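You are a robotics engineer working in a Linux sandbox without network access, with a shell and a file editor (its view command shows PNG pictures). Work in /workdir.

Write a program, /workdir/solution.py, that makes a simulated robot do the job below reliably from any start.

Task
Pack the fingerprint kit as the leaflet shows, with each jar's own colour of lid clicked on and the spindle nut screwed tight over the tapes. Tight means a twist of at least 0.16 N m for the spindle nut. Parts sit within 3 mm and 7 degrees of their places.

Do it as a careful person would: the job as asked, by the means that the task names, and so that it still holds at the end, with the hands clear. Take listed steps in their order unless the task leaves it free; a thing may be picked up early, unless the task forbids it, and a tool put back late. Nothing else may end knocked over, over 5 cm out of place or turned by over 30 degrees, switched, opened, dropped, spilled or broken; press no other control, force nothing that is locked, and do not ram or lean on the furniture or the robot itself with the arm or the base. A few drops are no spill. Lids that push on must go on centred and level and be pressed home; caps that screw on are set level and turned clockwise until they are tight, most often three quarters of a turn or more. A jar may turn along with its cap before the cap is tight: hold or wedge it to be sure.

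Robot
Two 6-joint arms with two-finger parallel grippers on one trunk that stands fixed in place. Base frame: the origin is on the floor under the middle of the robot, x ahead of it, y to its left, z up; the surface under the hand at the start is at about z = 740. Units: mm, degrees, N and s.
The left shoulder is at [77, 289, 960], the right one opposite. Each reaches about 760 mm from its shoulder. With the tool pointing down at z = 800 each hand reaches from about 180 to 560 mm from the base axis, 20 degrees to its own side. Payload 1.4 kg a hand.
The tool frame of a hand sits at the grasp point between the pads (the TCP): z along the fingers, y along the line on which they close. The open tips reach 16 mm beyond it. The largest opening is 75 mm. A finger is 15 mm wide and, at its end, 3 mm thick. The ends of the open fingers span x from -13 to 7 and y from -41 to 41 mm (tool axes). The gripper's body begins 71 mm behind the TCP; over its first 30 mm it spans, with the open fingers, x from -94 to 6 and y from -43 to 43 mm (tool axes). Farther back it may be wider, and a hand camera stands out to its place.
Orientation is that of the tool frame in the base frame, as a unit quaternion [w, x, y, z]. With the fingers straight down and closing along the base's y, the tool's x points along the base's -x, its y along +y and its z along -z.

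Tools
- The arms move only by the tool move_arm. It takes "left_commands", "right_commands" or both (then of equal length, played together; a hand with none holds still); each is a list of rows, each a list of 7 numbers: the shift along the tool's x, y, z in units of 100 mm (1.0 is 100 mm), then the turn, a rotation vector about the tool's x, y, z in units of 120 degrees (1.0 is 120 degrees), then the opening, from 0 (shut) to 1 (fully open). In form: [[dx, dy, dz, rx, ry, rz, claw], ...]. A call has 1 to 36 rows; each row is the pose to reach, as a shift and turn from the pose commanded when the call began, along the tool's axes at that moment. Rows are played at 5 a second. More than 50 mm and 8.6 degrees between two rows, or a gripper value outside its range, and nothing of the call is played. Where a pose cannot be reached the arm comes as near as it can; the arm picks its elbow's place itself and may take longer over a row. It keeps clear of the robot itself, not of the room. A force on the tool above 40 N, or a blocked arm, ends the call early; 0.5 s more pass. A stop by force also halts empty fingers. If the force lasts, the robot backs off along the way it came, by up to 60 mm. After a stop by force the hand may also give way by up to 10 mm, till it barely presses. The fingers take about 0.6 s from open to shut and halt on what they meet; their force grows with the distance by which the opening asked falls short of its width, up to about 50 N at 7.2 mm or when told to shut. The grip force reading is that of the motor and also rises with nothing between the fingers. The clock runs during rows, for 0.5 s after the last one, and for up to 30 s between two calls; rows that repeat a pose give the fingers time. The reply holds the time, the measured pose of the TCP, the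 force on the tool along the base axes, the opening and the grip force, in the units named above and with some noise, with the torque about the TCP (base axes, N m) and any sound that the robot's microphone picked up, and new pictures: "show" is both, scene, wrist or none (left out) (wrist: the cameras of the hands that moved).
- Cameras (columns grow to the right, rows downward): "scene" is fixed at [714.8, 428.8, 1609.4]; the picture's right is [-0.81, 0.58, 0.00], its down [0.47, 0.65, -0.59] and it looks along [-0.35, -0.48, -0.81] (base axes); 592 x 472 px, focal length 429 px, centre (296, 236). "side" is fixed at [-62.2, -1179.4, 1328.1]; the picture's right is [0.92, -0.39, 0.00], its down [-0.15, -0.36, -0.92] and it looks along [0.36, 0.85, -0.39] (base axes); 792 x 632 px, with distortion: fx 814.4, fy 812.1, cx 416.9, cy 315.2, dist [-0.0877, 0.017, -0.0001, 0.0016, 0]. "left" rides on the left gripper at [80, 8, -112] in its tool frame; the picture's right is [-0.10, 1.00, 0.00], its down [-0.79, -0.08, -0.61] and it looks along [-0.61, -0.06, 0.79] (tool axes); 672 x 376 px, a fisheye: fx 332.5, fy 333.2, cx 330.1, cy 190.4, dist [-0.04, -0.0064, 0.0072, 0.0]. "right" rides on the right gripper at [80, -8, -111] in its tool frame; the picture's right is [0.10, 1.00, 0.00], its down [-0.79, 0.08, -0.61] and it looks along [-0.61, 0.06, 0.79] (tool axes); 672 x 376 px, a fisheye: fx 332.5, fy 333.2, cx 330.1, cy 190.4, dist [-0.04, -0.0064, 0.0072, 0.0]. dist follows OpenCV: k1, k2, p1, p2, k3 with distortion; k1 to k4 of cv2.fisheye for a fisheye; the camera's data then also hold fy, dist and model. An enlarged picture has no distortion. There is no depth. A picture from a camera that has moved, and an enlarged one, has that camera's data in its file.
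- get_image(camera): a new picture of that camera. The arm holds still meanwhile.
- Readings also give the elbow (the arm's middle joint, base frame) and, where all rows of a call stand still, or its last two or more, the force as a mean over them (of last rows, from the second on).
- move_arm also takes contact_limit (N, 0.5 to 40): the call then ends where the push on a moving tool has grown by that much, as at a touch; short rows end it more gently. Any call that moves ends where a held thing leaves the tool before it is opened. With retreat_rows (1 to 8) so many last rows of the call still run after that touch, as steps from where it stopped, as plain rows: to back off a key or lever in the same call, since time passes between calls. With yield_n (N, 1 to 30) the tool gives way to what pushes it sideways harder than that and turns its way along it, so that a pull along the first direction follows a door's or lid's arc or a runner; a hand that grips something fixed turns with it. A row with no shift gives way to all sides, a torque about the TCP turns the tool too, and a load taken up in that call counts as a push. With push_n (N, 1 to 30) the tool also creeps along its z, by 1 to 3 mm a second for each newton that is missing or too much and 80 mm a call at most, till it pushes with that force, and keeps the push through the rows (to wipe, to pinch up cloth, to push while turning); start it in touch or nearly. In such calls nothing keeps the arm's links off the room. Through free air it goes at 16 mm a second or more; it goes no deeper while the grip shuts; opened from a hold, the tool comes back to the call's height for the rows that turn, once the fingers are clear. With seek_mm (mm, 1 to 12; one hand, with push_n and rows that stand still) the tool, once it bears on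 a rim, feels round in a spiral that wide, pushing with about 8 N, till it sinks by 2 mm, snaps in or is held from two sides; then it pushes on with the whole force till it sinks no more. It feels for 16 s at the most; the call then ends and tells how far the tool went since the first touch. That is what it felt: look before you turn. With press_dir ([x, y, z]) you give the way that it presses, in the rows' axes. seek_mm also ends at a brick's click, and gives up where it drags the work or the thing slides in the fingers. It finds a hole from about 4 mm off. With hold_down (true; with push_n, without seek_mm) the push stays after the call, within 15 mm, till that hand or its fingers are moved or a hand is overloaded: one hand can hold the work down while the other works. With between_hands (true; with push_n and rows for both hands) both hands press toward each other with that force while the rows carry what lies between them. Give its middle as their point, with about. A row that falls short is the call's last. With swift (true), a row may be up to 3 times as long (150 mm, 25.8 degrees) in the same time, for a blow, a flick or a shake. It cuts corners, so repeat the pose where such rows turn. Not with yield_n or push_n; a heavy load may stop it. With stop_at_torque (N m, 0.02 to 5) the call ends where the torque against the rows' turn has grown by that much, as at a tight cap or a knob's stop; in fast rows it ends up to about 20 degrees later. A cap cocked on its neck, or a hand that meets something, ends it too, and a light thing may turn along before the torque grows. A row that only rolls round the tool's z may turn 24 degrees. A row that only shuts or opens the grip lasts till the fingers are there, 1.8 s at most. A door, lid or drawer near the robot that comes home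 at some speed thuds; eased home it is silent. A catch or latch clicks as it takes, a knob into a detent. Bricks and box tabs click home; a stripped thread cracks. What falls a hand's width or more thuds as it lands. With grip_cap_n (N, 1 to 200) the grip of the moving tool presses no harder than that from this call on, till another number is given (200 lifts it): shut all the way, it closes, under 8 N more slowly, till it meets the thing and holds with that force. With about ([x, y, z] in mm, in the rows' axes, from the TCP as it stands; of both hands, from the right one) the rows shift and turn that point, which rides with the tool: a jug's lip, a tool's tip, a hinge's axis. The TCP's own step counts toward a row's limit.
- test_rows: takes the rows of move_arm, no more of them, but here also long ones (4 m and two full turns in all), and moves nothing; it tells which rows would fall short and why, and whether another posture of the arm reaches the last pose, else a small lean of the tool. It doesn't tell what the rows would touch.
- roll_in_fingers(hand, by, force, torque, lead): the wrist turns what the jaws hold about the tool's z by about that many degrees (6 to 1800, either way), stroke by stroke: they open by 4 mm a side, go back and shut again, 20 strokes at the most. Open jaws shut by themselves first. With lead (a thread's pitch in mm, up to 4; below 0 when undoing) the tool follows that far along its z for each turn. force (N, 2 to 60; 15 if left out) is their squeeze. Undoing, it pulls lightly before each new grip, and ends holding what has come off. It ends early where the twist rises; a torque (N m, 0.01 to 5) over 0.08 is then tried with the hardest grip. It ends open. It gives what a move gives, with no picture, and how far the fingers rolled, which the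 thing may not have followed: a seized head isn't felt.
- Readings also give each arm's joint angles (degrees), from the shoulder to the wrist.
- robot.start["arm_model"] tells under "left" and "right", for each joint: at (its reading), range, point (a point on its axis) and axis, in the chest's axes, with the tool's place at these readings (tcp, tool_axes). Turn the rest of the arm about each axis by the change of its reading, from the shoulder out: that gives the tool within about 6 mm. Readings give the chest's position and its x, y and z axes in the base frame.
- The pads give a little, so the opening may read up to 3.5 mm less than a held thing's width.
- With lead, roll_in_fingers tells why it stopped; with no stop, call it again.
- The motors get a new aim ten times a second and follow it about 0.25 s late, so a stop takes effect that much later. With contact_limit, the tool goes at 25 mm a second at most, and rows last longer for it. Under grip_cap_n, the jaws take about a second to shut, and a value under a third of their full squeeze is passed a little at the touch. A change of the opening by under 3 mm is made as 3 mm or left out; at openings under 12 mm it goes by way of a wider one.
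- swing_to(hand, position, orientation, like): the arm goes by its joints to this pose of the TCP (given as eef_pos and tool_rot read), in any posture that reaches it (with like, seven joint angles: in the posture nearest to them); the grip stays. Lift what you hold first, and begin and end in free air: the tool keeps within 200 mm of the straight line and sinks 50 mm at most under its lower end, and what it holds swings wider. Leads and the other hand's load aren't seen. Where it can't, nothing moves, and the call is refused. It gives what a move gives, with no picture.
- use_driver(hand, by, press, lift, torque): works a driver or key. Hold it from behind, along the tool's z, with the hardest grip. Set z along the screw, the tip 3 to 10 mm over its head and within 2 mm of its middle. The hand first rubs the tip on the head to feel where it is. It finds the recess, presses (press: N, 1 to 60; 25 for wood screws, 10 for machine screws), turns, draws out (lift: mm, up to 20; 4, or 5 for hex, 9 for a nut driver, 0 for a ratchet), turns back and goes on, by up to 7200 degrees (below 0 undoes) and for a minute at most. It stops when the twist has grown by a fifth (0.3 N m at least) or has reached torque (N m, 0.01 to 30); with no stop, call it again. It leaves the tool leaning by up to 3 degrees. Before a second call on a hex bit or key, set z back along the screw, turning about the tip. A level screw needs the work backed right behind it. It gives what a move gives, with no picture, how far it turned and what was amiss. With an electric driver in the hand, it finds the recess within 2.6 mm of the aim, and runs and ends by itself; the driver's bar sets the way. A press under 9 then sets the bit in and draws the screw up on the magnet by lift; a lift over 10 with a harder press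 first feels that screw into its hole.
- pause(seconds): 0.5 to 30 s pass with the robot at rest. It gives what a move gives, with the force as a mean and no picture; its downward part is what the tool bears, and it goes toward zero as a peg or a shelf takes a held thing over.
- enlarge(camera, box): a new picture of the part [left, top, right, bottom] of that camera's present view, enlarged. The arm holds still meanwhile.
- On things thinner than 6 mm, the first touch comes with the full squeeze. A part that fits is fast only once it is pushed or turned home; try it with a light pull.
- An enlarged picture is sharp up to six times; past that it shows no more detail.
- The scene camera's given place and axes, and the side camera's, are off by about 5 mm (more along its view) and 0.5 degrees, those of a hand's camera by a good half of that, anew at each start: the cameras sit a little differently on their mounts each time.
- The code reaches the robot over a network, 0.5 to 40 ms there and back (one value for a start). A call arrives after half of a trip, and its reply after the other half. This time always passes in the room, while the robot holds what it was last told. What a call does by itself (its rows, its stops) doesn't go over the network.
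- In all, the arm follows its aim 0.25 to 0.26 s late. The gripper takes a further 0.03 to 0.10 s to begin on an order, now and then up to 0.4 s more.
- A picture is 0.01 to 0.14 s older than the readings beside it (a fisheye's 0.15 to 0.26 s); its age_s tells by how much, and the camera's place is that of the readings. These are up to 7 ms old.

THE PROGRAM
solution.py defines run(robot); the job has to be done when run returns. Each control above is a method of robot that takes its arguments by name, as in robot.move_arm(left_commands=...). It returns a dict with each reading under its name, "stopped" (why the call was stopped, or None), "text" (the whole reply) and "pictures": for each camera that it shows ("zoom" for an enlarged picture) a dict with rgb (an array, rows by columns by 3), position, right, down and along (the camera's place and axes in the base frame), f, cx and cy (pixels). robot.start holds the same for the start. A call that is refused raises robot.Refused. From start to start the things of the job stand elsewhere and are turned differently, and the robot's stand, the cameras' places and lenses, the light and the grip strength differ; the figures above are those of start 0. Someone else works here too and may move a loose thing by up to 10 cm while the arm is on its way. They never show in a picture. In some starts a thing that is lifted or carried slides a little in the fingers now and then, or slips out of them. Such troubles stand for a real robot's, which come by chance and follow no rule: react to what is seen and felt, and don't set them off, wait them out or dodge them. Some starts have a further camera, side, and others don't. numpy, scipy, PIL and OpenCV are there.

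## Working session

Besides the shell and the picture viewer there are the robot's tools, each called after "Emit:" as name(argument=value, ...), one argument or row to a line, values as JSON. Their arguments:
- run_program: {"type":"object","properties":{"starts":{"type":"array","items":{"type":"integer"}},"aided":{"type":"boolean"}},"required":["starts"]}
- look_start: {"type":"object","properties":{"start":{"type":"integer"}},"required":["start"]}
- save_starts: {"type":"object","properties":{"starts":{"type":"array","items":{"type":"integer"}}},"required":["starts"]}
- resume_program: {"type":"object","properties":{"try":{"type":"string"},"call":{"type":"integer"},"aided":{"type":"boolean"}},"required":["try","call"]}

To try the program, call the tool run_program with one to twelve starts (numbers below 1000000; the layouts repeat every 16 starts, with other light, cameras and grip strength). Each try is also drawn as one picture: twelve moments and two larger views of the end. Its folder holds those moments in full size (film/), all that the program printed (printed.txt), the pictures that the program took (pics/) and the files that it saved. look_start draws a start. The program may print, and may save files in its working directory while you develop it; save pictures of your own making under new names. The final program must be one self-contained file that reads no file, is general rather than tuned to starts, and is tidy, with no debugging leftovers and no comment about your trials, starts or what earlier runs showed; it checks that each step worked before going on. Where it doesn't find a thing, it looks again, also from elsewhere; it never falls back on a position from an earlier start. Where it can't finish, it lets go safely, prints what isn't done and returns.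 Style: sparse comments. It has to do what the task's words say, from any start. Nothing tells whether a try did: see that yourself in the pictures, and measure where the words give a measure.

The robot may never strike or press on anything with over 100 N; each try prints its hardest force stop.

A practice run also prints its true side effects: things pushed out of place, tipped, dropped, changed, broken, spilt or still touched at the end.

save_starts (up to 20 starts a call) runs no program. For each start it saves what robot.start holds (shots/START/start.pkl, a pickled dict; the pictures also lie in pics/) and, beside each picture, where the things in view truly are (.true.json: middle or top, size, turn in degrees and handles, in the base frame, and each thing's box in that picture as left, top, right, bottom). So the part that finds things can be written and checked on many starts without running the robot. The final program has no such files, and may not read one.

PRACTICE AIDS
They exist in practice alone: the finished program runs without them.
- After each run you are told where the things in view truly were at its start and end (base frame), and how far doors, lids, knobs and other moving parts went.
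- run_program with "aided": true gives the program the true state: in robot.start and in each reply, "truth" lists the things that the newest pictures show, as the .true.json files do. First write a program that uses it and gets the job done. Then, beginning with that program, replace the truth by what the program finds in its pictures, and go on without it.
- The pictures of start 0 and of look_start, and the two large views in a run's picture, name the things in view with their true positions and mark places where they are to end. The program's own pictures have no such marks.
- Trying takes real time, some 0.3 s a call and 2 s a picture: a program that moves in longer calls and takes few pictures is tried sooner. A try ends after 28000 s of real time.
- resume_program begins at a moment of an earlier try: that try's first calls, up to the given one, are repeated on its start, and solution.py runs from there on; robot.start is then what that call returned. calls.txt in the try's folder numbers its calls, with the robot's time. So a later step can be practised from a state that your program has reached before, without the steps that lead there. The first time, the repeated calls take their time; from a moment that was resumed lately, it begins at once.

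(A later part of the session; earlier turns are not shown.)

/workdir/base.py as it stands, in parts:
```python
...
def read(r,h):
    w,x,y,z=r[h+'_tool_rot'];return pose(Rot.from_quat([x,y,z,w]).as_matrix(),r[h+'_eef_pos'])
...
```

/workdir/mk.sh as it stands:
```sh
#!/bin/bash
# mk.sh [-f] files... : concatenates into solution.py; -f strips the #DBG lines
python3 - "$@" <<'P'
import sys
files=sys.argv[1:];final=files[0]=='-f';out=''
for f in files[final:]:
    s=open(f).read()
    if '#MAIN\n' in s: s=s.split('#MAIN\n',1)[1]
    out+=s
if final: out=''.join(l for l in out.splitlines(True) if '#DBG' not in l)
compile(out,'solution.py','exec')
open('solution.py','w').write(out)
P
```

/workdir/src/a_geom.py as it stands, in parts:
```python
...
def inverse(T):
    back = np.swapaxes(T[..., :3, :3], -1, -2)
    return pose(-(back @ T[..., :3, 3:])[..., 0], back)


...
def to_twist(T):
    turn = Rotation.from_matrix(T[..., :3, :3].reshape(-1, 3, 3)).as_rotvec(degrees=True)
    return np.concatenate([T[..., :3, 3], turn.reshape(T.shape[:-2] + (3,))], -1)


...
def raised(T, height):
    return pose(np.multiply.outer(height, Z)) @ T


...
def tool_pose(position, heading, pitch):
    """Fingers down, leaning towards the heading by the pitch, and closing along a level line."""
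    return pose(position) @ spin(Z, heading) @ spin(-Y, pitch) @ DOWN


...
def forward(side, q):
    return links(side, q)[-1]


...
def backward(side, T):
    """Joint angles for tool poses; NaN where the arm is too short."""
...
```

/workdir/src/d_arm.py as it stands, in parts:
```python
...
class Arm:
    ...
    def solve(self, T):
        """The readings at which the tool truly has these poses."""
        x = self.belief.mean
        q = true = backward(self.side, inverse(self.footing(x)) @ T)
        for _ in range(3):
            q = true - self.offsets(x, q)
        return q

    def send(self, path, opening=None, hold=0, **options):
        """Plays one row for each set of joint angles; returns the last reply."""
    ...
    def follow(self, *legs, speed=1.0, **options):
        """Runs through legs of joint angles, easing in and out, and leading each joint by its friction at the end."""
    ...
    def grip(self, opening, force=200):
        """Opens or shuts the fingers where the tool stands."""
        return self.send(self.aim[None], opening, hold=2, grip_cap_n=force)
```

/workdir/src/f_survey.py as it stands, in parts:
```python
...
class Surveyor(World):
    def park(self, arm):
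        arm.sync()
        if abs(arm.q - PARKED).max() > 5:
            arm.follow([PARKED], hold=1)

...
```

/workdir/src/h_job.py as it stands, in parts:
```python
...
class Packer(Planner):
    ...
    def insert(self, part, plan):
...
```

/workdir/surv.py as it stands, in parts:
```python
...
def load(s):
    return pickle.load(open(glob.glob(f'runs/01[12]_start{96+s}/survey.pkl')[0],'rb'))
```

View /workdir/runs/014_start0/film.png

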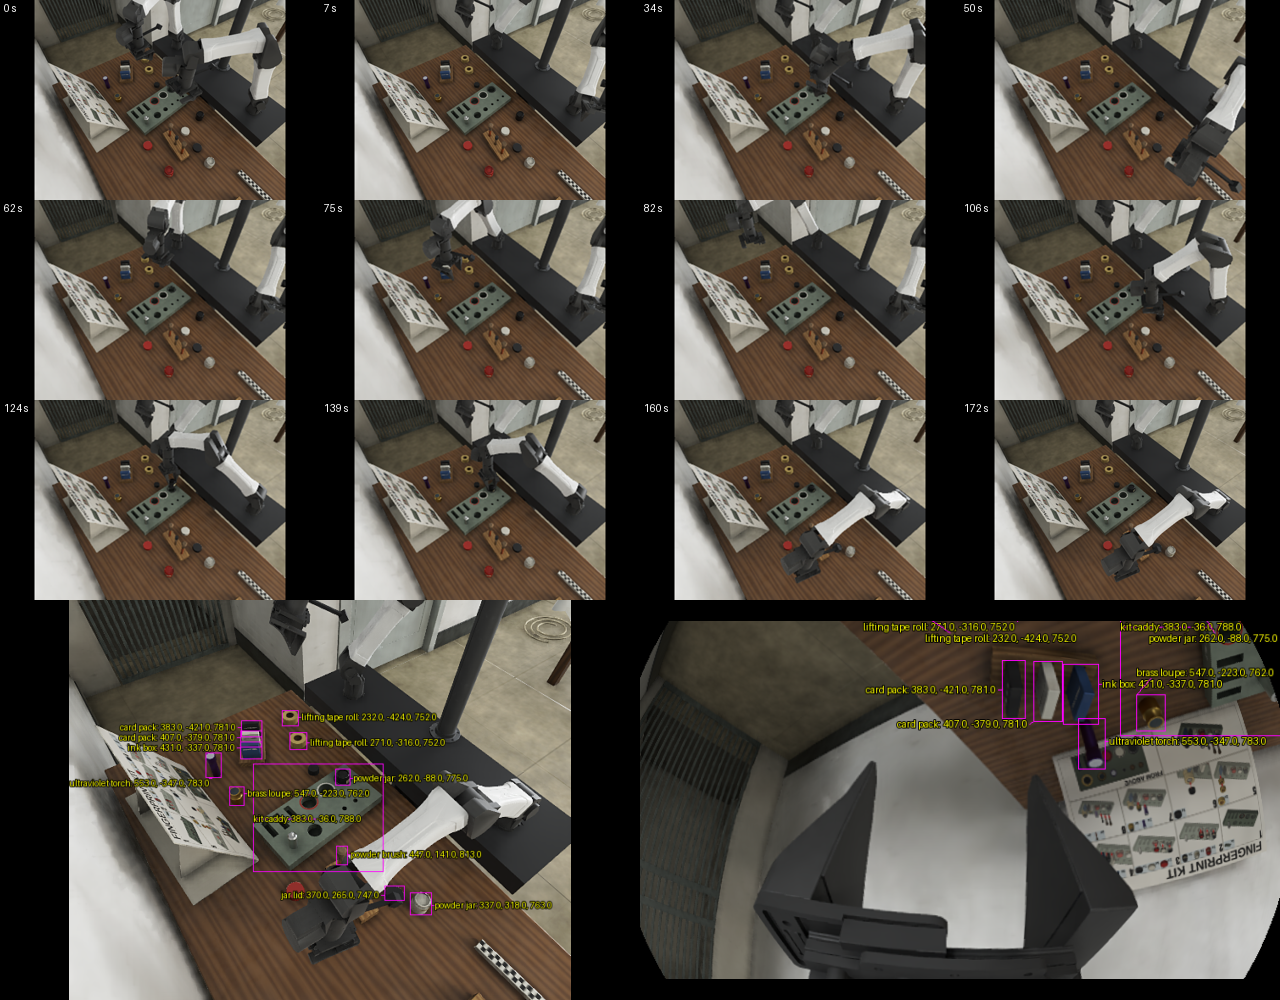

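```bash
cd /workdir && sed -n '60,70p' runs/014_start0/calls.txt | cut -c1-300; cat > exp_servo.py <<'E'
from h_job import *
#MAIN
def run(robot):
    w=Packer(robot);out=[]
    for a in w.arms: w.park(a)
    a=w.arms[0]
    for name,T in (('near',tool_pose((280,300,900),0,0)),('far',tool_pose((400,-40,920),-45,10))):
        q0=a.solve(T);a.follow([q0],hold=3)
        k=np.array([.3,1,1,1.6,1,1])
        c=q0.copy();rec=[]
        def go(d,rows=1,hold=0):
            nonlocal c
            a.send(c+np.outer(np.arange(1,rows+1)/rows,d*k),hold=hold);c=c+d*k;rec.append((c.copy(),a.q.copy(),a.clock))
        go(1.5,4,2)
        for i in range(12): go(-.15)
        for i in range(3): go(0,1,4)
        for i in range(12): go(.15)
        for i in range(3): go(0,1,4)
        for d in (-1,-.3,-.1,1,.3,.1,-2,-.5,2,.5): go(d,3,1)
        a.grip(30);rec.append((c.copy(),a.q.copy(),a.clock));a.grip(75);rec.append((c.copy(),a.q.copy(),a.clock))
        out.append(rec)
    pickle.dump(out,open('servo.pkl','wb'))
E
./mk.sh src/[a-h]*.py exp_servo.py
```

```text
60 125.4 s get_image
61 126.8 s move_arm
62 128.2 s move_arm
63 129.5 s move_arm
64 130.2 s move_arm
65 130.2 s get_image
66 131.7 s move_arm
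67 133.0 s move_arm
68 133.7 s move_arm
69 133.7 s get_image
70 135.7 s move_arm
```

Emit:
run_program(
  starts=[0,17],
)

```text
start 0: the program ran to its end; ended at 103 s after 92 calls; force stops 0; side effects: none; picture: runs/015_start0/film.png
truly, at the start (base frame, mm): kit caddy middle [383.0, -36.0, 788.0], turned 5.0 degrees; powder jar middle [244.0, 143.0, 763.0], turned -52.0 degrees; powder jar middle [378.0, 354.0, 763.0], turned -165.0 degrees; powder jar middle [554.0, 276.0, 763.0], turned 99.0 degrees; powder brush middle [454.0, 245.0, 813.0], turned -94.0 degrees; powder brush middle [447.0, 141.0, 813.0], turned -94.0 degrees; magnetic wand middle [451.0, 193.0, 797.0], turned -94.0 degrees; card pack middle [407.0, -379.0, 781.0], turned -120.0 degrees; card pack middle [383.0, -421.0, 781.0], turned -120.0 degrees; ink box middle [431.0, -337.0, 781.0], turned -120.0 degrees; ultraviolet torch middle [553.0, -347.0, 783.0], turned 137.0 degrees; brass loupe middle [547.0, -223.0, 762.0], turned -136.0 degrees; lifting tape roll middle [271.0, -316.0, 752.0], turned 0.0 degrees; lifting tape roll middle [232.0, -424.0, 752.0], turned -110.0 degrees; jar lid middle [370.0, 265.0, 747.0], turned 87.0 degrees; jar lid middle [360.0, 162.0, 747.0], turned -32.0 degrees
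truly, at the end (base frame, mm): kit caddy middle [383.0, -36.0, 788.0], turned 5.0 degrees; powder jar middle [244.0, 143.0, 763.0], turned -52.0 degrees; powder jar middle [378.0, 354.0, 763.0], turned -165.0 degrees; powder jar middle [554.0, 276.0, 763.0], turned 99.0 degrees; powder brush middle [454.0, 245.0, 813.0], turned -94.0 degrees; powder brush middle [447.0, 141.0, 813.0], turned -94.0 degrees; magnetic wand middle [451.0, 193.0, 797.0], turned -94.0 degrees; card pack middle [407.0, -379.0, 781.0], turned -120.0 degrees; card pack middle [383.0, -421.0, 781.0], turned -120.0 degrees; ink box middle [431.0, -337.0, 781.0], turned -120.0 degrees; ultraviolet torch middle [553.0, -347.0, 783.0], turned 137.0 degrees; brass loupe middle [547.0, -223.0, 762.0], turned -136.0 degrees; lifting tape roll middle [271.0, -316.0, 752.0], turned 0.0 degrees; lifting tape roll middle [232.0, -424.0, 752.0], turned -110.0 degrees; jar lid middle [370.0, 265.0, 747.0], turned 87.0 degrees; jar lid middle [360.0, 162.0, 747.0], turned -32.0 degrees

start 17: the program ran to its end; ended at 102 s after 92 calls; force stops 0; side effects: none; picture: runs/015_start17/film.png
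truly, at the start (base frame, mm): kit caddy middle [485.0, 30.0, 788.0], turned -174.0 degrees; powder jar middle [376.0, 467.0, 763.0], turned 107.0 degrees; powder jar middle [466.0, 210.0, 763.0], turned 123.0 degrees; powder jar middle [324.0, 242.0, 763.0], turned -171.0 degrees; powder brush middle [546.0, 406.0, 813.0], turned -94.0 degrees; powder brush middle [539.0, 302.0, 813.0], turned -94.0 degrees; magnetic wand middle [542.0, 354.0, 797.0], turned -94.0 degrees; card pack middle [633.0, -242.0, 781.0], turned -86.0 degrees; card pack middle [636.0, -290.0, 781.0], turned -86.0 degrees; ink box middle [630.0, -194.0, 781.0], turned -86.0 degrees; ultraviolet torch middle [445.0, -321.0, 783.0], turned 72.0 degrees; brass loupe middle [473.0, -152.0, 762.0], turned -148.0 degrees; lifting tape roll middle [517.0, -280.0, 752.0], turned 11.0 degrees; lifting tape roll middle [296.0, -235.0, 752.0], turned 72.0 degrees; jar lid middle [700.0, 296.0, 747.0], turned 161.0 degrees; jar lid middle [405.0, 326.0, 747.0], turned 49.0 degrees
truly, at the end (base frame, mm): kit caddy middle [485.0, 30.0, 788.0], turned -174.0 degrees; powder jar middle [376.0, 467.0, 763.0], turned 107.0 degrees; powder jar middle [466.0, 210.0, 763.0], turned 123.0 degrees; powder jar middle [324.0, 242.0, 763.0], turned -171.0 degrees; powder brush middle [546.0, 406.0, 813.0], turned -94.0 degrees; powder brush middle [539.0, 302.0, 813.0], turned -94.0 degrees; magnetic wand middle [542.0, 354.0, 797.0], turned -94.0 degrees; card pack middle [633.0, -242.0, 781.0], turned -86.0 degrees; card pack middle [636.0, -290.0, 781.0], turned -86.0 degrees; ink box middle [630.0, -194.0, 781.0], turned -86.0 degrees; ultraviolet torch middle [445.0, -321.0, 783.0], turned 72.0 degrees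; brass loupe middle [473.0, -152.0, 762.0], turned -148.0 degrees; lifting tape roll middle [517.0, -280.0, 752.0], turned 11.0 degrees; lifting tape roll middle [296.0, -235.0, 752.0], turned 72.0 degrees; jar lid middle [700.0, 296.0, 747.0], turned 161.0 degrees; jar lid middle [405.0, 326.0, 747.0], turned 49.0 degrees
```

```bash
cd /workdir && python3 -c "
import pickle,numpy as np
np.set_printoptions(suppress=True,precision=2,linewidth=220,formatter={'float':lambda v:'%5.2f'%v})
A=pickle.load(open('runs/015_start0/servo.pkl','rb'));B=pickle.load(open('runs/015_start17/servo.pkl','rb'))
for p in (0,1):
    print(A[p][0][0])
    for a,b in zip(A[p],B[p]):
        print('%5.2f'%(a[0]-A[p][0][0])[1],a[0]-a[1],'|',b[0]-b[1])
"
```

```text
[ 0.45  2.81 123.32 59.28 91.50  1.50]
 0.00 [ 0.17  0.31  0.00  0.37  0.45  0.61] | [ 0.26  0.20  0.25  0.17  0.61  0.59]
-0.15 [ 0.10 -0.15  0.03  0.07  0.36  0.44] | [ 0.20 -0.15  0.20 -0.12  0.47  0.43]
-0.30 [-0.13 -0.17 -0.11 -0.03  0.21  0.21] | [ 0.15 -0.14  0.11 -0.36  0.32  0.28]
-0.45 [-0.06 -0.24  0.02 -0.27  0.04  0.17] | [-0.01 -0.10 -0.01 -0.42  0.12  0.13]
-0.60 [ 0.09  0.05 -0.21 -0.25 -0.00  0.01] | [ 0.16 -0.23 -0.08 -0.18  0.07 -0.02]
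-0.75 [-0.05 -0.05 -0.13 -0.39 -0.19 -0.20] | [ 0.14 -0.08 -0.14 -0.08 -0.05 -0.04]
-0.90 [-0.14 -0.07 -0.22 -0.36 -0.28 -0.31] | [ 0.15 -0.25 -0.03 -0.24 -0.18 -0.12]
-1.05 [-0.03 -0.22 -0.12 -0.38 -0.47 -0.43] | [-0.09 -0.14 -0.07 -0.17 -0.33 -0.25]
-1.20 [-0.08 -0.36  0.06 -0.51 -0.38 -0.54] | [-0.14 -0.28  0.21 -0.47 -0.43 -0.40]
-1.35 [-0.04 -0.52  0.15 -0.50 -0.44 -0.64] | [-0.14 -0.14 -0.10 -0.20 -0.23 -0.52]
-1.50 [-0.01 -0.07 -0.09 -0.21 -0.40 -0.69] | [-0.32  0.03 -0.13 -0.31 -0.35 -0.64]
-1.65 [-0.15 -0.29 -0.07 -0.43 -0.47 -0.84] | [-0.35 -0.19  0.01 -0.48 -0.52 -0.78]
-1.80 [-0.01 -0.47  0.45 -0.70 -0.39 -0.53] | [-0.01 -0.34  0.00 -0.38 -0.30 -0.47]
-1.80 [ 0.03 -0.39  0.42 -0.69 -0.30 -0.51] | [-0.15 -0.32  0.06 -0.41 -0.32 -0.48]
-1.80 [ 0.03 -0.39  0.42 -0.69 -0.30 -0.51] | [-0.15 -0.30  0.05 -0.36 -0.32 -0.48]
-1.80 [ 0.03 -0.37  0.40 -0.66 -0.30 -0.51] | [-0.15 -0.32  0.10 -0.39 -0.32 -0.48]
-1.65 [-0.05  0.06 -0.01 -0.24 -0.25 -0.37] | [-0.20 -0.08 -0.11  0.04 -0.23 -0.39]
-1.50 [-0.08  0.19  0.13  0.01 -0.12 -0.19] | [-0.09 -0.14  0.00  0.17 -0.00 -0.20]
-1.35 [ 0.09  0.07  0.26  0.09  0.04 -0.10] | [-0.10 -0.07  0.16  0.23  0.04 -0.08]
-1.20 [-0.11 -0.21  0.38  0.08  0.09 -0.01] | [-0.24  0.14  0.11  0.35  0.19  0.05]
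-1.05 [ 0.01 -0.06  0.15  0.35  0.26  0.11] | [-0.08  0.07  0.05  0.30  0.36  0.13]
-0.90 [-0.01  0.00  0.13  0.44  0.28  0.30] | [ 0.03  0.31 -0.12  0.49  0.40  0.31]
-0.75 [-0.07  0.23 -0.08  0.58  0.33  0.34] | [-0.17 -0.02  0.00  0.37  0.33  0.14]
-0.60 [ 0.20  0.20  0.06  0.47  0.42  0.49] | [-0.20 -0.16  0.03  0.49  0.24  0.26]
-0.45 [ 0.11  0.32 -0.09  0.60  0.54  0.51] | [-0.07 -0.04  0.02  0.62  0.36  0.28]
-0.30 [ 0.06  0.30 -0.06  0.57  0.51  0.63] | [ 0.06 -0.04 -0.06  0.49  0.31  0.30]
-0.15 [-0.07 -0.00 -0.08  0.46  0.34  0.51] | [ 0.12  0.15 -0.21  0.56  0.46  0.46]
 0.00 [-0.00  0.12  0.07  0.39  0.40  0.57] | [ 0.00  0.30 -0.09  0.47  0.34  0.32]
 0.00 [-0.03  0.10  0.07  0.35  0.35  0.51] | [-0.03  0.31 -0.10  0.46  0.30  0.30]
 0.00 [-0.03  0.11  0.06  0.34  0.35  0.51] | [-0.03  0.33 -0.14  0.49  0.30  0.30]
 0.00 [-0.03  0.10  0.05  0.36  0.35  0.51] | [-0.03  0.33 -0.14  0.49  0.30  0.30]
-1.00 [-0.17 -0.11 -0.17 -0.32 -0.49 -0.41] | [-0.11 -0.28 -0.09 -0.14 -0.26 -0.44]
-1.30 [-0.04  0.02 -0.17 -0.13 -0.39 -0.49] | [-0.11 -0.16  0.01 -0.52 -0.40 -0.57]
-1.40 [-0.04 -0.15  0.09 -0.36 -0.50 -0.57] | [-0.00  0.04  0.06 -0.61 -0.21 -0.40]
-0.40 [ 0.05  0.13  0.15  0.46  0.35  0.33] | [-0.11  0.25  0.05  0.15  0.27  0.29]
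-0.10 [ 0.15  0.12  0.12  0.42  0.50  0.52] | [ 0.05  0.28 -0.44  0.38  0.42  0.45]
-0.00 [ 0.00  0.16  0.19  0.25  0.62  0.36] | [ 0.13  0.31 -0.33  0.57  0.53  0.47]
-2.00 [-0.01  0.19 -0.38 -0.32 -0.59 -0.60] | [ 0.17  0.20 -0.16 -0.74 -0.29 -0.30]
-2.50 [ 0.08 -0.01 -0.06 -0.36 -0.50 -0.30] | [ 0.07  0.02 -0.05 -0.45 -0.39 -0.52]
-0.50 [ 0.01  0.13  0.15  0.46  0.51  0.54] | [ 0.10  0.46  0.16 -0.02  0.54  0.58]
-0.00 [ 0.00  0.10  0.12  0.26  0.64  0.31] | [-0.03  0.30  0.13  0.16  0.39  0.25]
-0.00 [-0.04 -0.09  0.03  0.18  0.34  0.24] | [-0.10  0.05  0.22 -0.06  0.40  0.21]
-0.00 [ 0.12 -0.12  0.06  0.12  0.29  0.26] | [-0.25  0.03  0.24 -0.11  0.31  0.03]
[45.45 56.25 38.63 80.52 91.50  1.50]
 0.00 [ 0.05  0.27 -0.29  0.59  0.51  0.60] | [-0.03  0.10  0.35 -0.12  0.39  0.51]
-0.15 [-0.01 -0.11  0.58 -0.11  0.25  0.44] | [-0.05  0.09 -0.52 -0.07  0.10  0.27]
-0.30 [-0.02 -0.31  0.83 -0.50  0.12  0.32] | [-0.00  0.08 -0.97  0.32 -0.01  0.12]
-0.45 [-0.04 -0.27 -0.11 -0.41 -0.03  0.18] | [-0.16  0.27 -1.03  0.30 -0.16  0.02]
-0.60 [ 0.01 -0.54  0.51 -0.56 -0.11  0.07] | [ 0.03  0.06 -0.34  0.16 -0.17 -0.07]
-0.75 [ 0.04 -0.42  0.13 -0.60 -0.14 -0.10] | [-0.01 -0.19  0.60 -0.16 -0.42 -0.18]
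-0.90 [-0.03 -0.74  1.11 -0.85 -0.30 -0.23] | [ 0.04 -0.21 -0.20 -0.36 -0.20 -0.32]
-1.05 [-0.07 -0.12 -0.50 -0.12 -0.43 -0.33] | [ 0.01 -0.37  0.69 -0.56 -0.26 -0.45]
-1.20 [-0.07 -0.30  0.02 -0.35 -0.62 -0.50] | [ 0.08 -0.47  0.53 -0.56 -0.29 -0.50]
-1.35 [ 0.07 -0.53  0.60 -0.69 -0.23 -0.58] | [ 0.02 -0.63  1.04 -0.76 -0.34 -0.66]
-1.50 [-0.01 -0.13 -0.30 -0.40 -0.34 -0.80] | [-0.12 -0.84  1.65 -0.87 -0.36 -0.50]
-1.65 [-0.03 -0.43  0.37 -0.62 -0.43 -0.54] | [-0.04 -0.58  0.48 -0.75 -0.34 -0.65]
-1.80 [-0.07 -0.30 -0.20 -0.46 -0.58 -0.68] | [-0.06 -0.41  0.05 -0.57 -0.24 -0.57]
-1.80 [-0.04 -0.33  0.23 -0.48 -0.58 -0.65] | [-0.03 -0.24 -0.24 -0.14 -0.12 -0.28]
-1.80 [-0.05 -0.33  0.24 -0.47 -0.57 -0.61] | [-0.03 -0.24 -0.24 -0.14 -0.12 -0.28]
-1.80 [-0.05 -0.32  0.25 -0.47 -0.57 -0.60] | [-0.03 -0.23 -0.24 -0.15 -0.12 -0.28]
-1.65 [ 0.03 -0.03 -0.22 -0.08 -0.28 -0.47] | [-0.06 -0.45  1.20 -0.27 -0.07 -0.16]
-1.50 [ 0.01  0.26 -0.98  0.32 -0.13 -0.29] | [-0.11 -0.23  0.86 -0.17  0.08 -0.01]
-1.35 [-0.00  0.29 -0.51  0.49 -0.06 -0.22] | [-0.13 -0.08  0.39  0.07  0.15  0.16]
-1.20 [-0.00  0.49 -0.58  0.77  0.11 -0.09] | [-0.14  0.03  0.43  0.23  0.17  0.19]
-1.05 [-0.10  0.21  0.12  0.29  0.16  0.04] | [ 0.04  0.34 -1.36  0.64  0.34  0.36]
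-0.90 [ 0.01 -0.25  0.91 -0.07  0.31  0.23] | [ 0.05  0.42 -1.18  0.90  0.34  0.50]
-0.75 [-0.00  0.14 -0.63  0.09  0.40  0.32] | [ 0.09 -0.21  0.87 -0.17  0.46  0.65]
-0.60 [ 0.03  0.27 -0.47  0.35  0.43  0.47] | [ 0.08 -0.02  0.26  0.07  0.47  0.72]
-0.45 [ 0.04  0.41 -0.64  0.58  0.53  0.60] | [ 0.15 -0.53  1.46 -0.37  0.52  0.49]
-0.30 [ 0.08  0.64 -1.37  0.84  0.62  0.70] | [ 0.10 -0.29  0.36 -0.29  0.55  0.42]
-0.15 [-0.01 -0.34  0.97  0.04  0.35  0.52] | [ 0.05 -0.09  0.08  0.00  0.38  0.42]
 0.00 [ 0.03 -0.11  0.25  0.02  0.38  0.59] | [ 0.17  0.06 -0.17  0.24  0.47  0.61]
 0.00 [ 0.01 -0.13  0.33 -0.00  0.32  0.66] | [ 0.18  0.04 -0.09  0.22  0.48  0.56]
 0.00 [ 0.00 -0.13  0.34  0.01  0.32  0.65] | [ 0.18  0.04 -0.09  0.22  0.48  0.56]
 0.00 [-0.00 -0.12  0.35  0.01  0.32  0.65] | [ 0.17  0.04 -0.08  0.22  0.48  0.55]
-1.00 [-0.05 -0.05 -0.56 -0.28 -0.37 -0.28] | [ 0.01 -0.59  0.82 -0.83 -0.39 -0.30]
-1.30 [-0.02 -0.06 -0.48 -0.24 -0.20 -0.58] | [ 0.03 -0.68  1.11 -0.84 -0.41 -0.54]
-1.40 [ 0.05 -0.16 -0.40 -0.22 -0.20 -0.69] | [-0.02 -0.35  0.13 -0.54 -0.51 -0.66]
-0.40 [ 0.01  0.02  0.10  0.28  0.49  0.31] | [ 0.01  0.34 -0.25  0.30  0.28  0.31]
-0.10 [-0.04  0.33 -0.47  0.58  0.32  0.55] | [ 0.12  0.43 -0.35  0.59  0.45  0.50]
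 0.00 [ 0.05  0.48 -1.04  0.74  0.42  0.60] | [ 0.14 -0.09  0.33 -0.03  0.47  0.54]
-2.00 [-0.06 -0.12 -0.05 -0.45 -0.47 -0.80] | [-0.16 -0.56  0.40 -0.69 -0.31 -0.39]
-2.50 [-0.12 -0.69  1.90 -0.79 -0.40 -0.56] | [-0.16 -0.64  0.45 -0.37 -0.51 -0.79]
-0.50 [-0.01  0.15 -0.47  0.53  0.20  0.39] | [-0.20 -0.36  0.83 -0.05  0.09  0.41]
 0.00 [-0.00  0.25 -0.08  0.42  0.27  0.43] | [ 0.04  0.07  0.43  0.00  0.42  0.44]
 0.00 [ 0.02 -0.13  0.61 -0.11  0.31  0.44] | [ 0.08 -0.05  0.51 -0.08  0.42  0.41]
 0.00 [-0.01 -0.13  0.62 -0.19  0.21  0.42] | [ 0.10 -0.36  1.19 -0.53  0.39  0.40]
```

```bash
cd /workdir && python3 -c "
import sys;sys.path.insert(0,'src')
from a_geom import *
np.set_printoptions(suppress=True,precision=2,linewidth=220,formatter={'float':lambda v:'%5.2f'%v})
A=pickle.load(open('runs/015_start0/servo.pkl','rb'));B=pickle.load(open('runs/015_start17/servo.pkl','rb'))
def f(a):
    c,m=forward(1,a[0]),forward(1,a[1])
    return to_twist(inverse(c)@m)
for p in (0,1):
    print(A[p][0][0])
    for a,b in zip(A[p],B[p]):
        print('%5.2f'%(a[0]-A[p][0][0])[1],f(a),'|',f(b), a[2])
"
```

```text
[ 0.45  2.81 123.32 59.28 91.50  1.50]
 0.00 [-1.82 -0.25 -0.74  0.48 -0.67  0.42] | [-2.24 -0.44 -1.38  0.65 -0.60  0.32] 11.6
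-0.15 [-0.30 -0.37  0.46  0.37  0.06  0.34] | [-0.42 -0.35 -0.27  0.49  0.09  0.24] 12.3
-0.30 [ 0.90 -0.89  0.89  0.19  0.31  0.34] | [ 1.07 -0.16 -0.17  0.33  0.41  0.14] 13.0
-0.45 [ 1.24 -0.21  0.50  0.03  0.49  0.24] | [ 1.91 -0.27  0.03  0.11  0.53  0.15] 13.7
-0.60 [ 2.17  0.37  0.34 -0.00  0.41 -0.08] | [ 1.44  0.37  0.91  0.07  0.50 -0.18] 14.4
-0.75 [ 2.41  0.25  0.28 -0.20  0.57 -0.14] | [ 1.19  0.62  0.69 -0.04  0.30 -0.18] 15.1
-0.90 [ 2.80  0.10  0.69 -0.30  0.65 -0.16] | [ 1.43  1.00  0.75 -0.18  0.52 -0.27] 15.8
-1.05 [ 2.43  0.94  0.83 -0.48  0.70 -0.39] | [ 1.23  0.45  0.58 -0.34  0.38 -0.16] 16.7
-1.20 [ 2.16  0.41  0.62 -0.39  0.81 -0.45] | [ 1.07  0.41 -0.12 -0.44  0.53 -0.26] 17.4
-1.35 [ 1.77  0.65  0.88 -0.45  0.86 -0.59] | [ 1.59 -0.26  0.69 -0.24  0.45 -0.38] 18.1
-1.50 [ 1.49  0.58  0.40 -0.40  0.38 -0.68] | [ 1.99 -0.69  0.09 -0.36  0.41 -0.32] 18.8
-1.65 [ 2.52  0.14  0.92 -0.48  0.79 -0.69] | [ 2.11 -0.45  0.25 -0.52  0.65 -0.43] 19.5
-1.80 [ 0.92  0.69 -0.38 -0.39  0.73 -0.53] | [ 1.95  0.48  0.89 -0.30  0.72 -0.47] 20.2
-1.80 [ 0.91  0.58 -0.56 -0.30  0.66 -0.54] | [ 1.75 -0.03  0.61 -0.32  0.67 -0.33] 21.8
-1.80 [ 0.91  0.58 -0.56 -0.30  0.66 -0.54] | [ 1.54 -0.03  0.61 -0.32  0.61 -0.33] 23.3
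-1.80 [ 0.93  0.58 -0.55 -0.30  0.64 -0.54] | [ 1.43 -0.03  0.50 -0.32  0.62 -0.33] 24.8
-1.65 [ 1.01  0.25 -0.35 -0.25  0.19 -0.32] | [ 0.53 -0.43  0.66 -0.22  0.14 -0.19] 25.5
-1.50 [-0.99 -0.11 -1.11 -0.12 -0.34 -0.12] | [-0.59 -0.50  0.60 -0.00 -0.04 -0.11] 26.2
-1.35 [-1.91  0.15 -1.05  0.05 -0.42 -0.19] | [-1.81 -0.56 -0.16  0.04 -0.32  0.02] 26.9
-1.20 [-2.22 -0.70 -0.51  0.09 -0.24  0.10] | [-2.22 -1.41 -0.60  0.19 -0.60  0.28] 27.6
-1.05 [-2.24 -0.65 -0.03  0.26 -0.43  0.11] | [-1.62 -1.26 -0.21  0.36 -0.42  0.21] 28.4
-0.90 [-2.55 -0.63 -0.11  0.28 -0.57  0.30] | [-1.65 -0.82 -0.28  0.41 -0.67  0.28] 29.1
-0.75 [-2.17 -0.99 -0.08  0.33 -0.73  0.40] | [-1.50 -1.49  0.35  0.33 -0.34  0.30] 29.8
-0.60 [-2.48 -0.16 -0.52  0.44 -0.72  0.28] | [-2.04 -1.30  0.79  0.24 -0.36  0.45] 30.5
-0.45 [-2.29 -0.82 -0.32  0.56 -0.82  0.40] | [-2.65 -1.16  0.50  0.36 -0.59  0.34] 31.2
-0.30 [-2.30 -0.81 -0.35  0.53 -0.80  0.55] | [-1.69 -0.52  0.71  0.32 -0.38  0.23] 31.9
-0.15 [-1.50 -0.87  0.62  0.34 -0.38  0.57] | [-1.30 -0.60  0.65  0.48 -0.49  0.33] 32.6
 0.00 [-2.13 -0.77 -0.37  0.41 -0.58  0.56] | [-1.74 -0.77 -0.34  0.36 -0.68  0.30] 33.4
 0.00 [-1.93 -0.76 -0.34  0.36 -0.52  0.53] | [-1.65 -0.76 -0.33  0.31 -0.67  0.30] 34.9
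 0.00 [-1.83 -0.76 -0.33  0.36 -0.51  0.53] | [-1.55 -0.76 -0.22  0.31 -0.67  0.30] 36.4
 0.00 [-1.84 -0.77 -0.24  0.36 -0.50  0.53] | [-1.55 -0.76 -0.22  0.31 -0.67  0.30] 37.9
-1.00 [ 2.37  0.51  0.68 -0.51  0.59 -0.23] | [ 1.35  0.01  1.15 -0.27  0.50 -0.33] 39.2
-1.30 [ 1.51  0.60  0.42 -0.39  0.29 -0.45] | [ 2.31  0.29  0.13 -0.41  0.67 -0.45] 40.5
-1.40 [ 1.16  0.89 -0.06 -0.51  0.42 -0.53] | [ 2.17  0.31 -0.82 -0.21  0.51 -0.40] 41.8
-0.40 [-2.84 -0.60 -0.62  0.36 -0.73  0.26] | [-1.12 -0.95 -0.88  0.27 -0.45  0.39] 43.1
-0.10 [-2.49 -0.56 -0.47  0.52 -0.64  0.35] | [ 0.60 -0.72  0.90  0.43 -0.21  0.40] 44.5
-0.00 [-2.17 -1.55 -0.99  0.63 -0.58  0.35] | [-0.83 -0.75  0.54  0.55 -0.53  0.33] 45.8
-2.00 [ 3.32  1.17  0.33 -0.59  0.52 -0.59] | [ 3.79  1.24 -0.80 -0.29  0.70 -0.47] 47.1
-2.50 [ 1.86  1.49 -0.08 -0.50  0.43 -0.38] | [ 2.16  0.99 -0.29 -0.39  0.48 -0.60] 48.4
-0.50 [-2.89 -1.09 -0.64  0.52 -0.74  0.53] | [-1.21 -0.73 -2.13  0.55 -0.59  0.47] 49.7
-0.00 [-1.80 -1.64 -0.57  0.65 -0.47  0.30] | [-1.64 -1.04 -1.34  0.40 -0.59  0.26] 51.0
-0.00 [-0.80 -0.97  0.34  0.34 -0.11  0.27] | [-0.98 -1.34 -0.98  0.39 -0.21  0.31] 52.5
-0.00 [-0.71 -0.26  0.25  0.31 -0.05  0.14] | [-0.85 -1.73 -1.06  0.29 -0.16  0.28] 54.0
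[45.45 56.25 38.63 80.52 91.50  1.50]
 0.00 [-1.80 -0.64 -0.59  0.52 -0.57  0.54] | [-0.96 -0.94 -2.18  0.40 -0.32  0.53] 59.3
-0.15 [-1.58 -0.50 -1.35  0.26 -0.36  0.45] | [ 2.19 -0.50  1.12  0.10  0.50  0.34] 60.0
-0.30 [-0.58 -0.25 -1.04  0.12 -0.02  0.33] | [ 2.31  0.06  3.10 -0.02  0.56  0.13] 60.7
-0.45 [ 2.65 -0.09  2.12 -0.04  0.79  0.23] | [ 2.35 -0.80  1.84 -0.15  0.46  0.18] 61.4
-0.60 [ 1.33  0.42  1.87 -0.12  0.59  0.07] | [ 0.53  0.72  0.87 -0.18  0.11 -0.10] 62.1
-0.75 [ 2.78  0.68  2.30 -0.16  0.89 -0.13] | [-1.37  1.02 -0.88 -0.41 -0.26 -0.18] 62.8
-0.90 [ 0.55  0.41  1.03 -0.30  0.47 -0.19] | [ 2.67  0.70  2.05 -0.22  0.76 -0.36] 63.5
-1.05 [ 2.71  0.44  2.60 -0.43  0.73 -0.25] | [ 0.29  0.45 -0.07 -0.26  0.23 -0.45] 64.3
-1.20 [ 2.00  0.81  1.96 -0.61  0.63 -0.43] | [ 1.17  1.10  1.29 -0.31  0.50 -0.57] 65.1
-1.35 [ 1.54  0.83  1.43 -0.24  0.62 -0.65] | [ 0.28  0.63  0.52 -0.35  0.34 -0.67] 65.9
-1.50 [ 3.17  0.28  1.77 -0.35  0.83 -0.79] | [-1.22 -0.35 -0.08 -0.34  0.06 -0.38] 66.6
-1.65 [ 2.01  0.57  1.51 -0.43  0.68 -0.51] | [ 2.42  0.15  2.15 -0.34  0.84 -0.61] 67.3
-1.80 [ 3.42  0.58  2.71 -0.57  0.96 -0.62] | [ 3.11 -0.27  2.59 -0.23  0.94 -0.51] 68.0
-1.80 [ 1.79  0.80  1.41 -0.57  0.58 -0.61] | [ 2.12 -0.12  2.67 -0.11  0.63 -0.25] 69.5
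-1.80 [ 1.71  0.74  1.32 -0.56  0.56 -0.56] | [ 2.12 -0.12  2.67 -0.11  0.63 -0.25] 71.1
-1.80 [ 1.63  0.81  1.24 -0.56  0.54 -0.56] | [ 2.11 -0.12  2.58 -0.11  0.62 -0.25] 72.6
-1.65 [ 1.26  0.65  0.93 -0.28  0.32 -0.49] | [-2.76 -0.41 -1.06 -0.06 -0.48 -0.11] 73.3
-1.50 [ 2.10  0.21  1.76 -0.13  0.40 -0.30] | [-2.24 -1.13 -1.42  0.10 -0.45  0.09] 74.0
-1.35 [-0.58 -0.01 -0.04 -0.05 -0.27 -0.22] | [-1.70 -1.43 -0.76  0.17 -0.38  0.29] 74.7
-1.20 [-1.85 -0.39 -1.07  0.11 -0.67 -0.09] | [-2.71 -1.58 -1.66  0.20 -0.69  0.33] 75.5
-1.05 [-2.08 -1.25 -1.86  0.18 -0.62  0.13] | [ 2.14 -0.42  2.77  0.34  0.38  0.33] 76.3
-0.90 [-2.83 -0.65 -1.43  0.31 -0.59  0.21] | [ 0.16 -0.23  1.68  0.34 -0.14  0.45] 77.0
-0.75 [ 1.90 -0.94  1.30  0.40  0.41  0.33] | [-2.34 -0.10 -1.68  0.46 -0.49  0.55] 77.8
-0.60 [-0.10 -0.63 -0.09  0.43 -0.15  0.44] | [-1.30 -0.20 -0.74  0.47 -0.31  0.64] 78.5
-0.45 [-0.61 -0.79 -0.36  0.53 -0.34  0.56] | [-3.17  0.03 -1.48  0.51 -0.54  0.33] 79.2
-0.30 [ 0.81 -0.62  0.72  0.61 -0.09  0.62] | [ 0.32 -0.42  0.66  0.53  0.23  0.32] 80.1
-0.15 [-3.32 -0.76 -0.88  0.36 -0.66  0.52] | [-0.16 -0.37  0.43  0.37  0.02  0.36] 80.8
 0.00 [-0.82 -0.41 -0.06  0.38 -0.15  0.56] | [-0.47  0.49  0.32  0.46 -0.13  0.43] 81.5
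 0.00 [-1.04 -0.35 -0.24  0.32 -0.19  0.64] | [-0.61  0.50  0.24  0.47 -0.15  0.37] 83.0
 0.00 [-1.11 -0.42 -0.23  0.33 -0.21  0.65] | [-0.61  0.50  0.24  0.47 -0.15  0.37] 84.6
 0.00 [-1.18 -0.49 -0.33  0.33 -0.23  0.65] | [-0.69  0.43  0.14  0.47 -0.17  0.38] 86.1
-1.00 [ 3.51  0.46  2.20 -0.37  0.89 -0.22] | [ 1.37  0.95  1.00 -0.40  0.60 -0.30] 87.4
-1.30 [ 3.05 -0.00  1.99 -0.20  0.77 -0.56] | [ 0.46  1.06  0.61 -0.42  0.41 -0.58] 88.7
-1.40 [ 2.88  0.46  2.52 -0.22  0.78 -0.73] | [ 2.44  0.82  1.80 -0.51  0.75 -0.64] 90.0
-0.40 [-1.58 -1.08 -0.33  0.49 -0.39  0.29] | [-0.84 -0.48 -1.50  0.29 -0.38  0.30] 91.3
-0.10 [-1.12 -0.86 -0.35  0.33 -0.43  0.58] | [-1.80  0.01 -1.57  0.45 -0.65  0.37] 92.6
 0.00 [ 0.16 -0.35  0.66  0.42 -0.18  0.54] | [-1.02  0.15 -0.53  0.46 -0.20  0.40] 94.0
-2.00 [ 2.35  0.21  0.78 -0.46  0.62 -0.74] | [ 2.52 -0.77  2.38 -0.28  0.85 -0.24] 95.3
-2.50 [-2.89 -0.30 -2.06 -0.37 -0.41 -0.43] | [ 1.22 -0.48  3.13 -0.46  0.56 -0.65] 96.8
-0.50 [-0.61 -0.40  0.93  0.20 -0.21  0.40] | [-2.36 -1.61 -0.30  0.12 -0.42  0.60] 98.2
 0.00 [-1.85 -0.49 -1.29  0.28 -0.58  0.42] | [-1.76 -0.60 -2.09  0.43 -0.49  0.40] 99.5
 0.00 [-1.65 -0.41 -1.30  0.31 -0.36  0.41] | [-1.53 -0.26 -1.52  0.42 -0.37  0.32] 101.0
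 0.00 [-1.37 -0.40 -1.43  0.22 -0.30  0.43] | [-1.77 -0.04 -1.99  0.39 -0.30  0.30] 102.5
```

```bash
cd /workdir && cat > exp_servo.py <<'E'
from h_job import *
#MAIN
def run(robot):
    w=Packer(robot);rec=[]
    for a in w.arms: w.park(a)
    a=w.arms[0]
    q0=a.solve(tool_pose((400,-40,920),-45,10));a.follow([q0],hold=3)
    c=q0.copy()
    def note(t): rec.append((t,c.copy(),a.q.copy(),a.clock))
    for i in range(10):
        c=c+0.002*(-1)**i;a.send(c[None]);note('tiny')
        if i>5:
            for k in range(2): a.read(robot.pause(seconds=0.5));note(' pause')
    for i in range(6):
        c=c+0.002*(-1)**i;a.send(c[None],hold=8);note('tiny+8')
    for i in range(4):
        c=c+0.002*(-1)**i;a.send(c[None]);note('tiny')
        a.send(c[None]);note(' still')
        a.send(c[None]);note(' still')
    for i in range(6):
        c=c+0.002*(-1)**i;a.send(c[None],contact_limit=20);note('limit')
    for i in range(8):
        c=c+np.array([.3,.5,1,1,1,1])*(-1)**i*(1 if i<4 else .002);T=forward(1,c)
        a.read(robot.swing_to(hand='left',position=T[:3,3].tolist(),orientation=np.roll(Rotation.from_matrix(T[:3,:3]).as_quat(),1).tolist()));a.command=T;note('swing')
    for i in range(8):
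        T=raised(forward(1,q0),15);a.send(np.linspace(a.aim,backward(1,T),4)[1:]);c=q0.copy()
        a.send(np.linspace(a.aim,c,9)[1:],hold=0 if i<4 else 6);note('down')
    pickle.dump(rec,open('servo.pkl','wb'))
E
./mk.sh src/[a-h]*.py exp_servo.py
```

```text
(no output)
```

Emit:
run_program(
  starts=[0],
)

```text
start 0: the program ran to its end; ended at 90 s after 71 calls; force stops 0; side effects: none; picture: runs/016_start0/film.png
truly, at the start (base frame, mm): kit caddy middle [383.0, -36.0, 788.0], turned 5.0 degrees; powder jar middle [244.0, 143.0, 763.0], turned -52.0 degrees; powder jar middle [378.0, 354.0, 763.0], turned -165.0 degrees; powder jar middle [554.0, 276.0, 763.0], turned 99.0 degrees; powder brush middle [454.0, 245.0, 813.0], turned -94.0 degrees; powder brush middle [447.0, 141.0, 813.0], turned -94.0 degrees; magnetic wand middle [451.0, 193.0, 797.0], turned -94.0 degrees; card pack middle [407.0, -379.0, 781.0], turned -120.0 degrees; card pack middle [383.0, -421.0, 781.0], turned -120.0 degrees; ink box middle [431.0, -337.0, 781.0], turned -120.0 degrees; ultraviolet torch middle [553.0, -347.0, 783.0], turned 137.0 degrees; brass loupe middle [547.0, -223.0, 762.0], turned -136.0 degrees; lifting tape roll middle [271.0, -316.0, 752.0], turned 0.0 degrees; lifting tape roll middle [232.0, -424.0, 752.0], turned -110.0 degrees; jar lid middle [370.0, 265.0, 747.0], turned 87.0 degrees; jar lid middle [360.0, 162.0, 747.0], turned -32.0 degrees
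truly, at the end (base frame, mm): kit caddy middle [383.0, -36.0, 788.0], turned 5.0 degrees; powder jar middle [244.0, 143.0, 763.0], turned -52.0 degrees; powder jar middle [378.0, 354.0, 763.0], turned -165.0 degrees; powder jar middle [554.0, 276.0, 763.0], turned 99.0 degrees; powder brush middle [454.0, 245.0, 813.0], turned -94.0 degrees; powder brush middle [447.0, 141.0, 813.0], turned -94.0 degrees; magnetic wand middle [451.0, 193.0, 797.0], turned -94.0 degrees; card pack middle [407.0, -379.0, 781.0], turned -120.0 degrees; card pack middle [383.0, -421.0, 781.0], turned -120.0 degrees; ink box middle [431.0, -337.0, 781.0], turned -120.0 degrees; ultraviolet torch middle [553.0, -347.0, 783.0], turned 137.0 degrees; brass loupe middle [547.0, -223.0, 762.0], turned -136.0 degrees; lifting tape roll middle [271.0, -316.0, 752.0], turned 0.0 degrees; lifting tape roll middle [232.0, -424.0, 752.0], turned -110.0 degrees; jar lid middle [370.0, 265.0, 747.0], turned 87.0 degrees; jar lid middle [360.0, 162.0, 747.0], turned -32.0 degrees
```

```bash
cd /workdir && python3 -c "
import sys;sys.path.insert(0,'src')
from a_geom import *
np.set_printoptions(suppress=True,precision=2,linewidth=220,formatter={'float':lambda v:'%5.2f'%v})
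A=pickle.load(open('runs/016_start0/servo.pkl','rb'))
for t,c,q,k in A: print('%-7s'%t,c-q,(forward(1,q)-forward(1,c))[:3,3],k)
"
```

```text
tiny    [-0.06 -0.52  0.42 -0.72  0.22  0.27] [-2.07  0.80 -2.38] 12.2
tiny    [-0.05 -0.52  0.44 -0.67  0.24  0.27] [-1.89  0.60 -2.30] 12.9
tiny    [-0.02 -0.56  0.50 -0.69  0.24  0.28] [-1.67  0.69 -2.37] 13.6
tiny    [-0.01 -0.49  0.42 -0.65  0.24  0.29] [-1.60  0.81 -2.09] 14.3
tiny    [-0.00 -0.35 -0.00 -0.43  0.26  0.29] [-1.87  1.09 -2.78] 15.0
tiny    [-0.00 -0.34 -0.00 -0.42  0.24  0.29] [-1.79  1.09 -2.70] 15.7
tiny    [-0.00 -0.31 -0.06 -0.38  0.24  0.29] [-1.77  1.09 -2.68] 16.4
 pause  [-0.00 -0.31 -0.06 -0.38  0.24  0.29] [-1.77  1.09 -2.68] 17.5
 pause  [-0.00 -0.30 -0.05 -0.38  0.24  0.29] [-1.77  1.09 -2.58] 18.5
tiny    [-0.00 -0.28 -0.09 -0.37  0.24  0.29] [-1.80  1.10 -2.59] 19.2
 pause  [ 0.00 -0.27 -0.08 -0.37  0.24  0.24] [-1.80  1.10 -2.50] 20.2
 pause  [ 0.00 -0.27 -0.08 -0.37  0.24  0.24] [-1.80  1.10 -2.50] 21.2
tiny    [ 0.00 -0.26 -0.08 -0.37  0.24  0.24] [-1.78  1.10 -2.37] 21.9
 pause  [ 0.01 -0.26 -0.08 -0.37  0.23  0.20] [-1.78  1.10 -2.37] 22.9
 pause  [ 0.01 -0.25 -0.07 -0.38  0.23  0.20] [-1.78  1.10 -2.28] 23.9
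tiny    [ 0.00 -0.25 -0.07 -0.38  0.23  0.19] [-1.80  1.10 -2.30] 24.6
 pause  [ 0.00 -0.24 -0.07 -0.39  0.23  0.19] [-1.80  1.10 -2.20] 25.6
 pause  [ 0.00 -0.24 -0.07 -0.39  0.23  0.19] [-1.80  1.10 -2.20] 26.6
tiny+8  [ 0.01 -0.20 -0.09 -0.37  0.23  0.20] [-1.79  1.10 -1.97] 28.9
tiny+8  [-0.00 -0.19 -0.10 -0.37  0.21  0.19] [-1.79  1.09 -1.89] 31.2
tiny+8  [ 0.07 -0.14 -0.12 -0.32  0.22  0.23] [-1.19  1.41 -1.58] 33.6
tiny+8  [ 0.08 -0.13 -0.12 -0.32  0.22  0.18] [-1.21  1.42 -1.50] 35.9
tiny+8  [-0.02 -0.13 -0.13 -0.34  0.22  0.18] [-1.88  0.91 -1.58] 38.2
tiny+8  [-0.03 -0.08 -0.20 -0.29  0.22  0.18] [-1.90  0.91 -1.50] 40.5
tiny    [-0.02 -0.08 -0.18 -0.29  0.22  0.18] [-1.78  0.91 -1.38] 41.2
 still  [-0.02 -0.07 -0.19 -0.28  0.20  0.18] [-1.77  0.89 -1.37] 41.9
 still  [-0.03 -0.06 -0.18 -0.27  0.20  0.18] [-1.77  0.80 -1.27] 42.6
tiny    [-0.03 -0.06 -0.19 -0.27  0.20  0.18] [-1.79  0.80 -1.29] 43.4
 still  [-0.03 -0.05 -0.18 -0.28  0.20  0.18] [-1.79  0.80 -1.20] 44.1
 still  [-0.03 -0.05 -0.18 -0.28  0.20  0.18] [-1.79  0.80 -1.20] 44.8
tiny    [-0.03 -0.07 -0.12 -0.32  0.20  0.18] [-1.76  0.79 -1.07] 45.5
 still  [-0.03 -0.07 -0.12 -0.32  0.20  0.18] [-1.76  0.79 -1.07] 46.2
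 still  [-0.03 -0.07 -0.12 -0.32  0.20  0.18] [-1.76  0.79 -1.07] 46.9
tiny    [-0.00 -0.07 -0.10 -0.31  0.19  0.19] [-1.50  0.90 -1.00] 47.6
 still  [-0.00 -0.07 -0.10 -0.31  0.19  0.19] [-1.50  0.90 -1.00] 48.4
 still  [-0.01 -0.08 -0.09 -0.30  0.19  0.19] [-1.50  0.80 -1.00] 49.1
limit   [ 0.01 -0.07 -0.09 -0.29  0.19  0.20] [-1.38  0.90 -0.98] 49.8
limit   [ 0.01 -0.08 -0.09 -0.30  0.19  0.20] [-1.40  0.90 -1.00] 50.5
limit   [ 0.01 -0.07 -0.09 -0.29  0.19  0.20] [-1.38  0.90 -0.98] 51.2
limit   [ 0.01 -0.07 -0.09 -0.30  0.19  0.20] [-1.40  0.90 -0.90] 51.9
limit   [ 0.01 -0.06 -0.09 -0.30  0.19  0.20] [-1.38  0.90 -0.88] 52.6
limit   [ 0.02 -0.06 -0.09 -0.30  0.24  0.20] [-1.40  0.89 -0.90] 53.3
swing   [-0.04  0.05  0.29  0.40  0.55  0.64] [ 0.85 -2.97  1.46] 54.1
swing   [-0.01 -0.28 -0.07 -0.55 -0.31 -0.40] [-1.61  2.31 -2.50] 54.8
swing   [ 0.01  0.31  0.02  0.54  0.42  0.53] [ 1.32 -2.35  2.46] 55.5
swing   [ 0.02 -0.23  0.07 -0.53 -0.30 -0.38] [-1.01  2.10 -1.50] 56.2
swing   [ 0.01 -0.22  0.13 -0.51 -0.25 -0.39] [-0.99  1.69 -1.19] 57.0
swing   [ 0.02 -0.23  0.14 -0.50 -0.25 -0.39] [-0.91  1.71 -1.21] 57.7
swing   [ 0.02 -0.22  0.14 -0.51 -0.25 -0.38] [-0.90  1.70 -1.10] 58.4
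swing   [ 0.01 -0.22  0.15 -0.50 -0.25 -0.39] [-0.91  1.61 -1.11] 59.1
down    [ 0.02 -0.48  0.31 -0.77 -0.26 -0.38] [-1.40  2.30 -2.49] 62.3
down    [ 0.06 -0.42  0.21 -0.71 -0.19 -0.32] [-1.28  2.40 -2.40] 65.5
down    [-0.07 -0.55  0.41 -0.79 -0.21 -0.38] [-1.89  1.49 -2.60] 68.8
down    [-0.08 -0.45  0.29 -0.73 -0.20 -0.34] [-1.99  1.49 -2.30] 72.0
down    [-0.03 -0.15 -0.36 -0.26 -0.22 -0.31] [-1.60  1.81 -2.70] 76.4
down    [-0.04 -0.47  0.12 -0.46 -0.23 -0.31] [-1.30  1.39 -3.19] 81.0
down    [ 0.04 -0.47  0.43 -0.66 -0.23 -0.33] [-0.69  1.71 -1.89] 85.4
down    [-0.02 -0.52  0.49 -0.59 -0.24 -0.30] [-0.70  1.11 -2.10] 89.9
```

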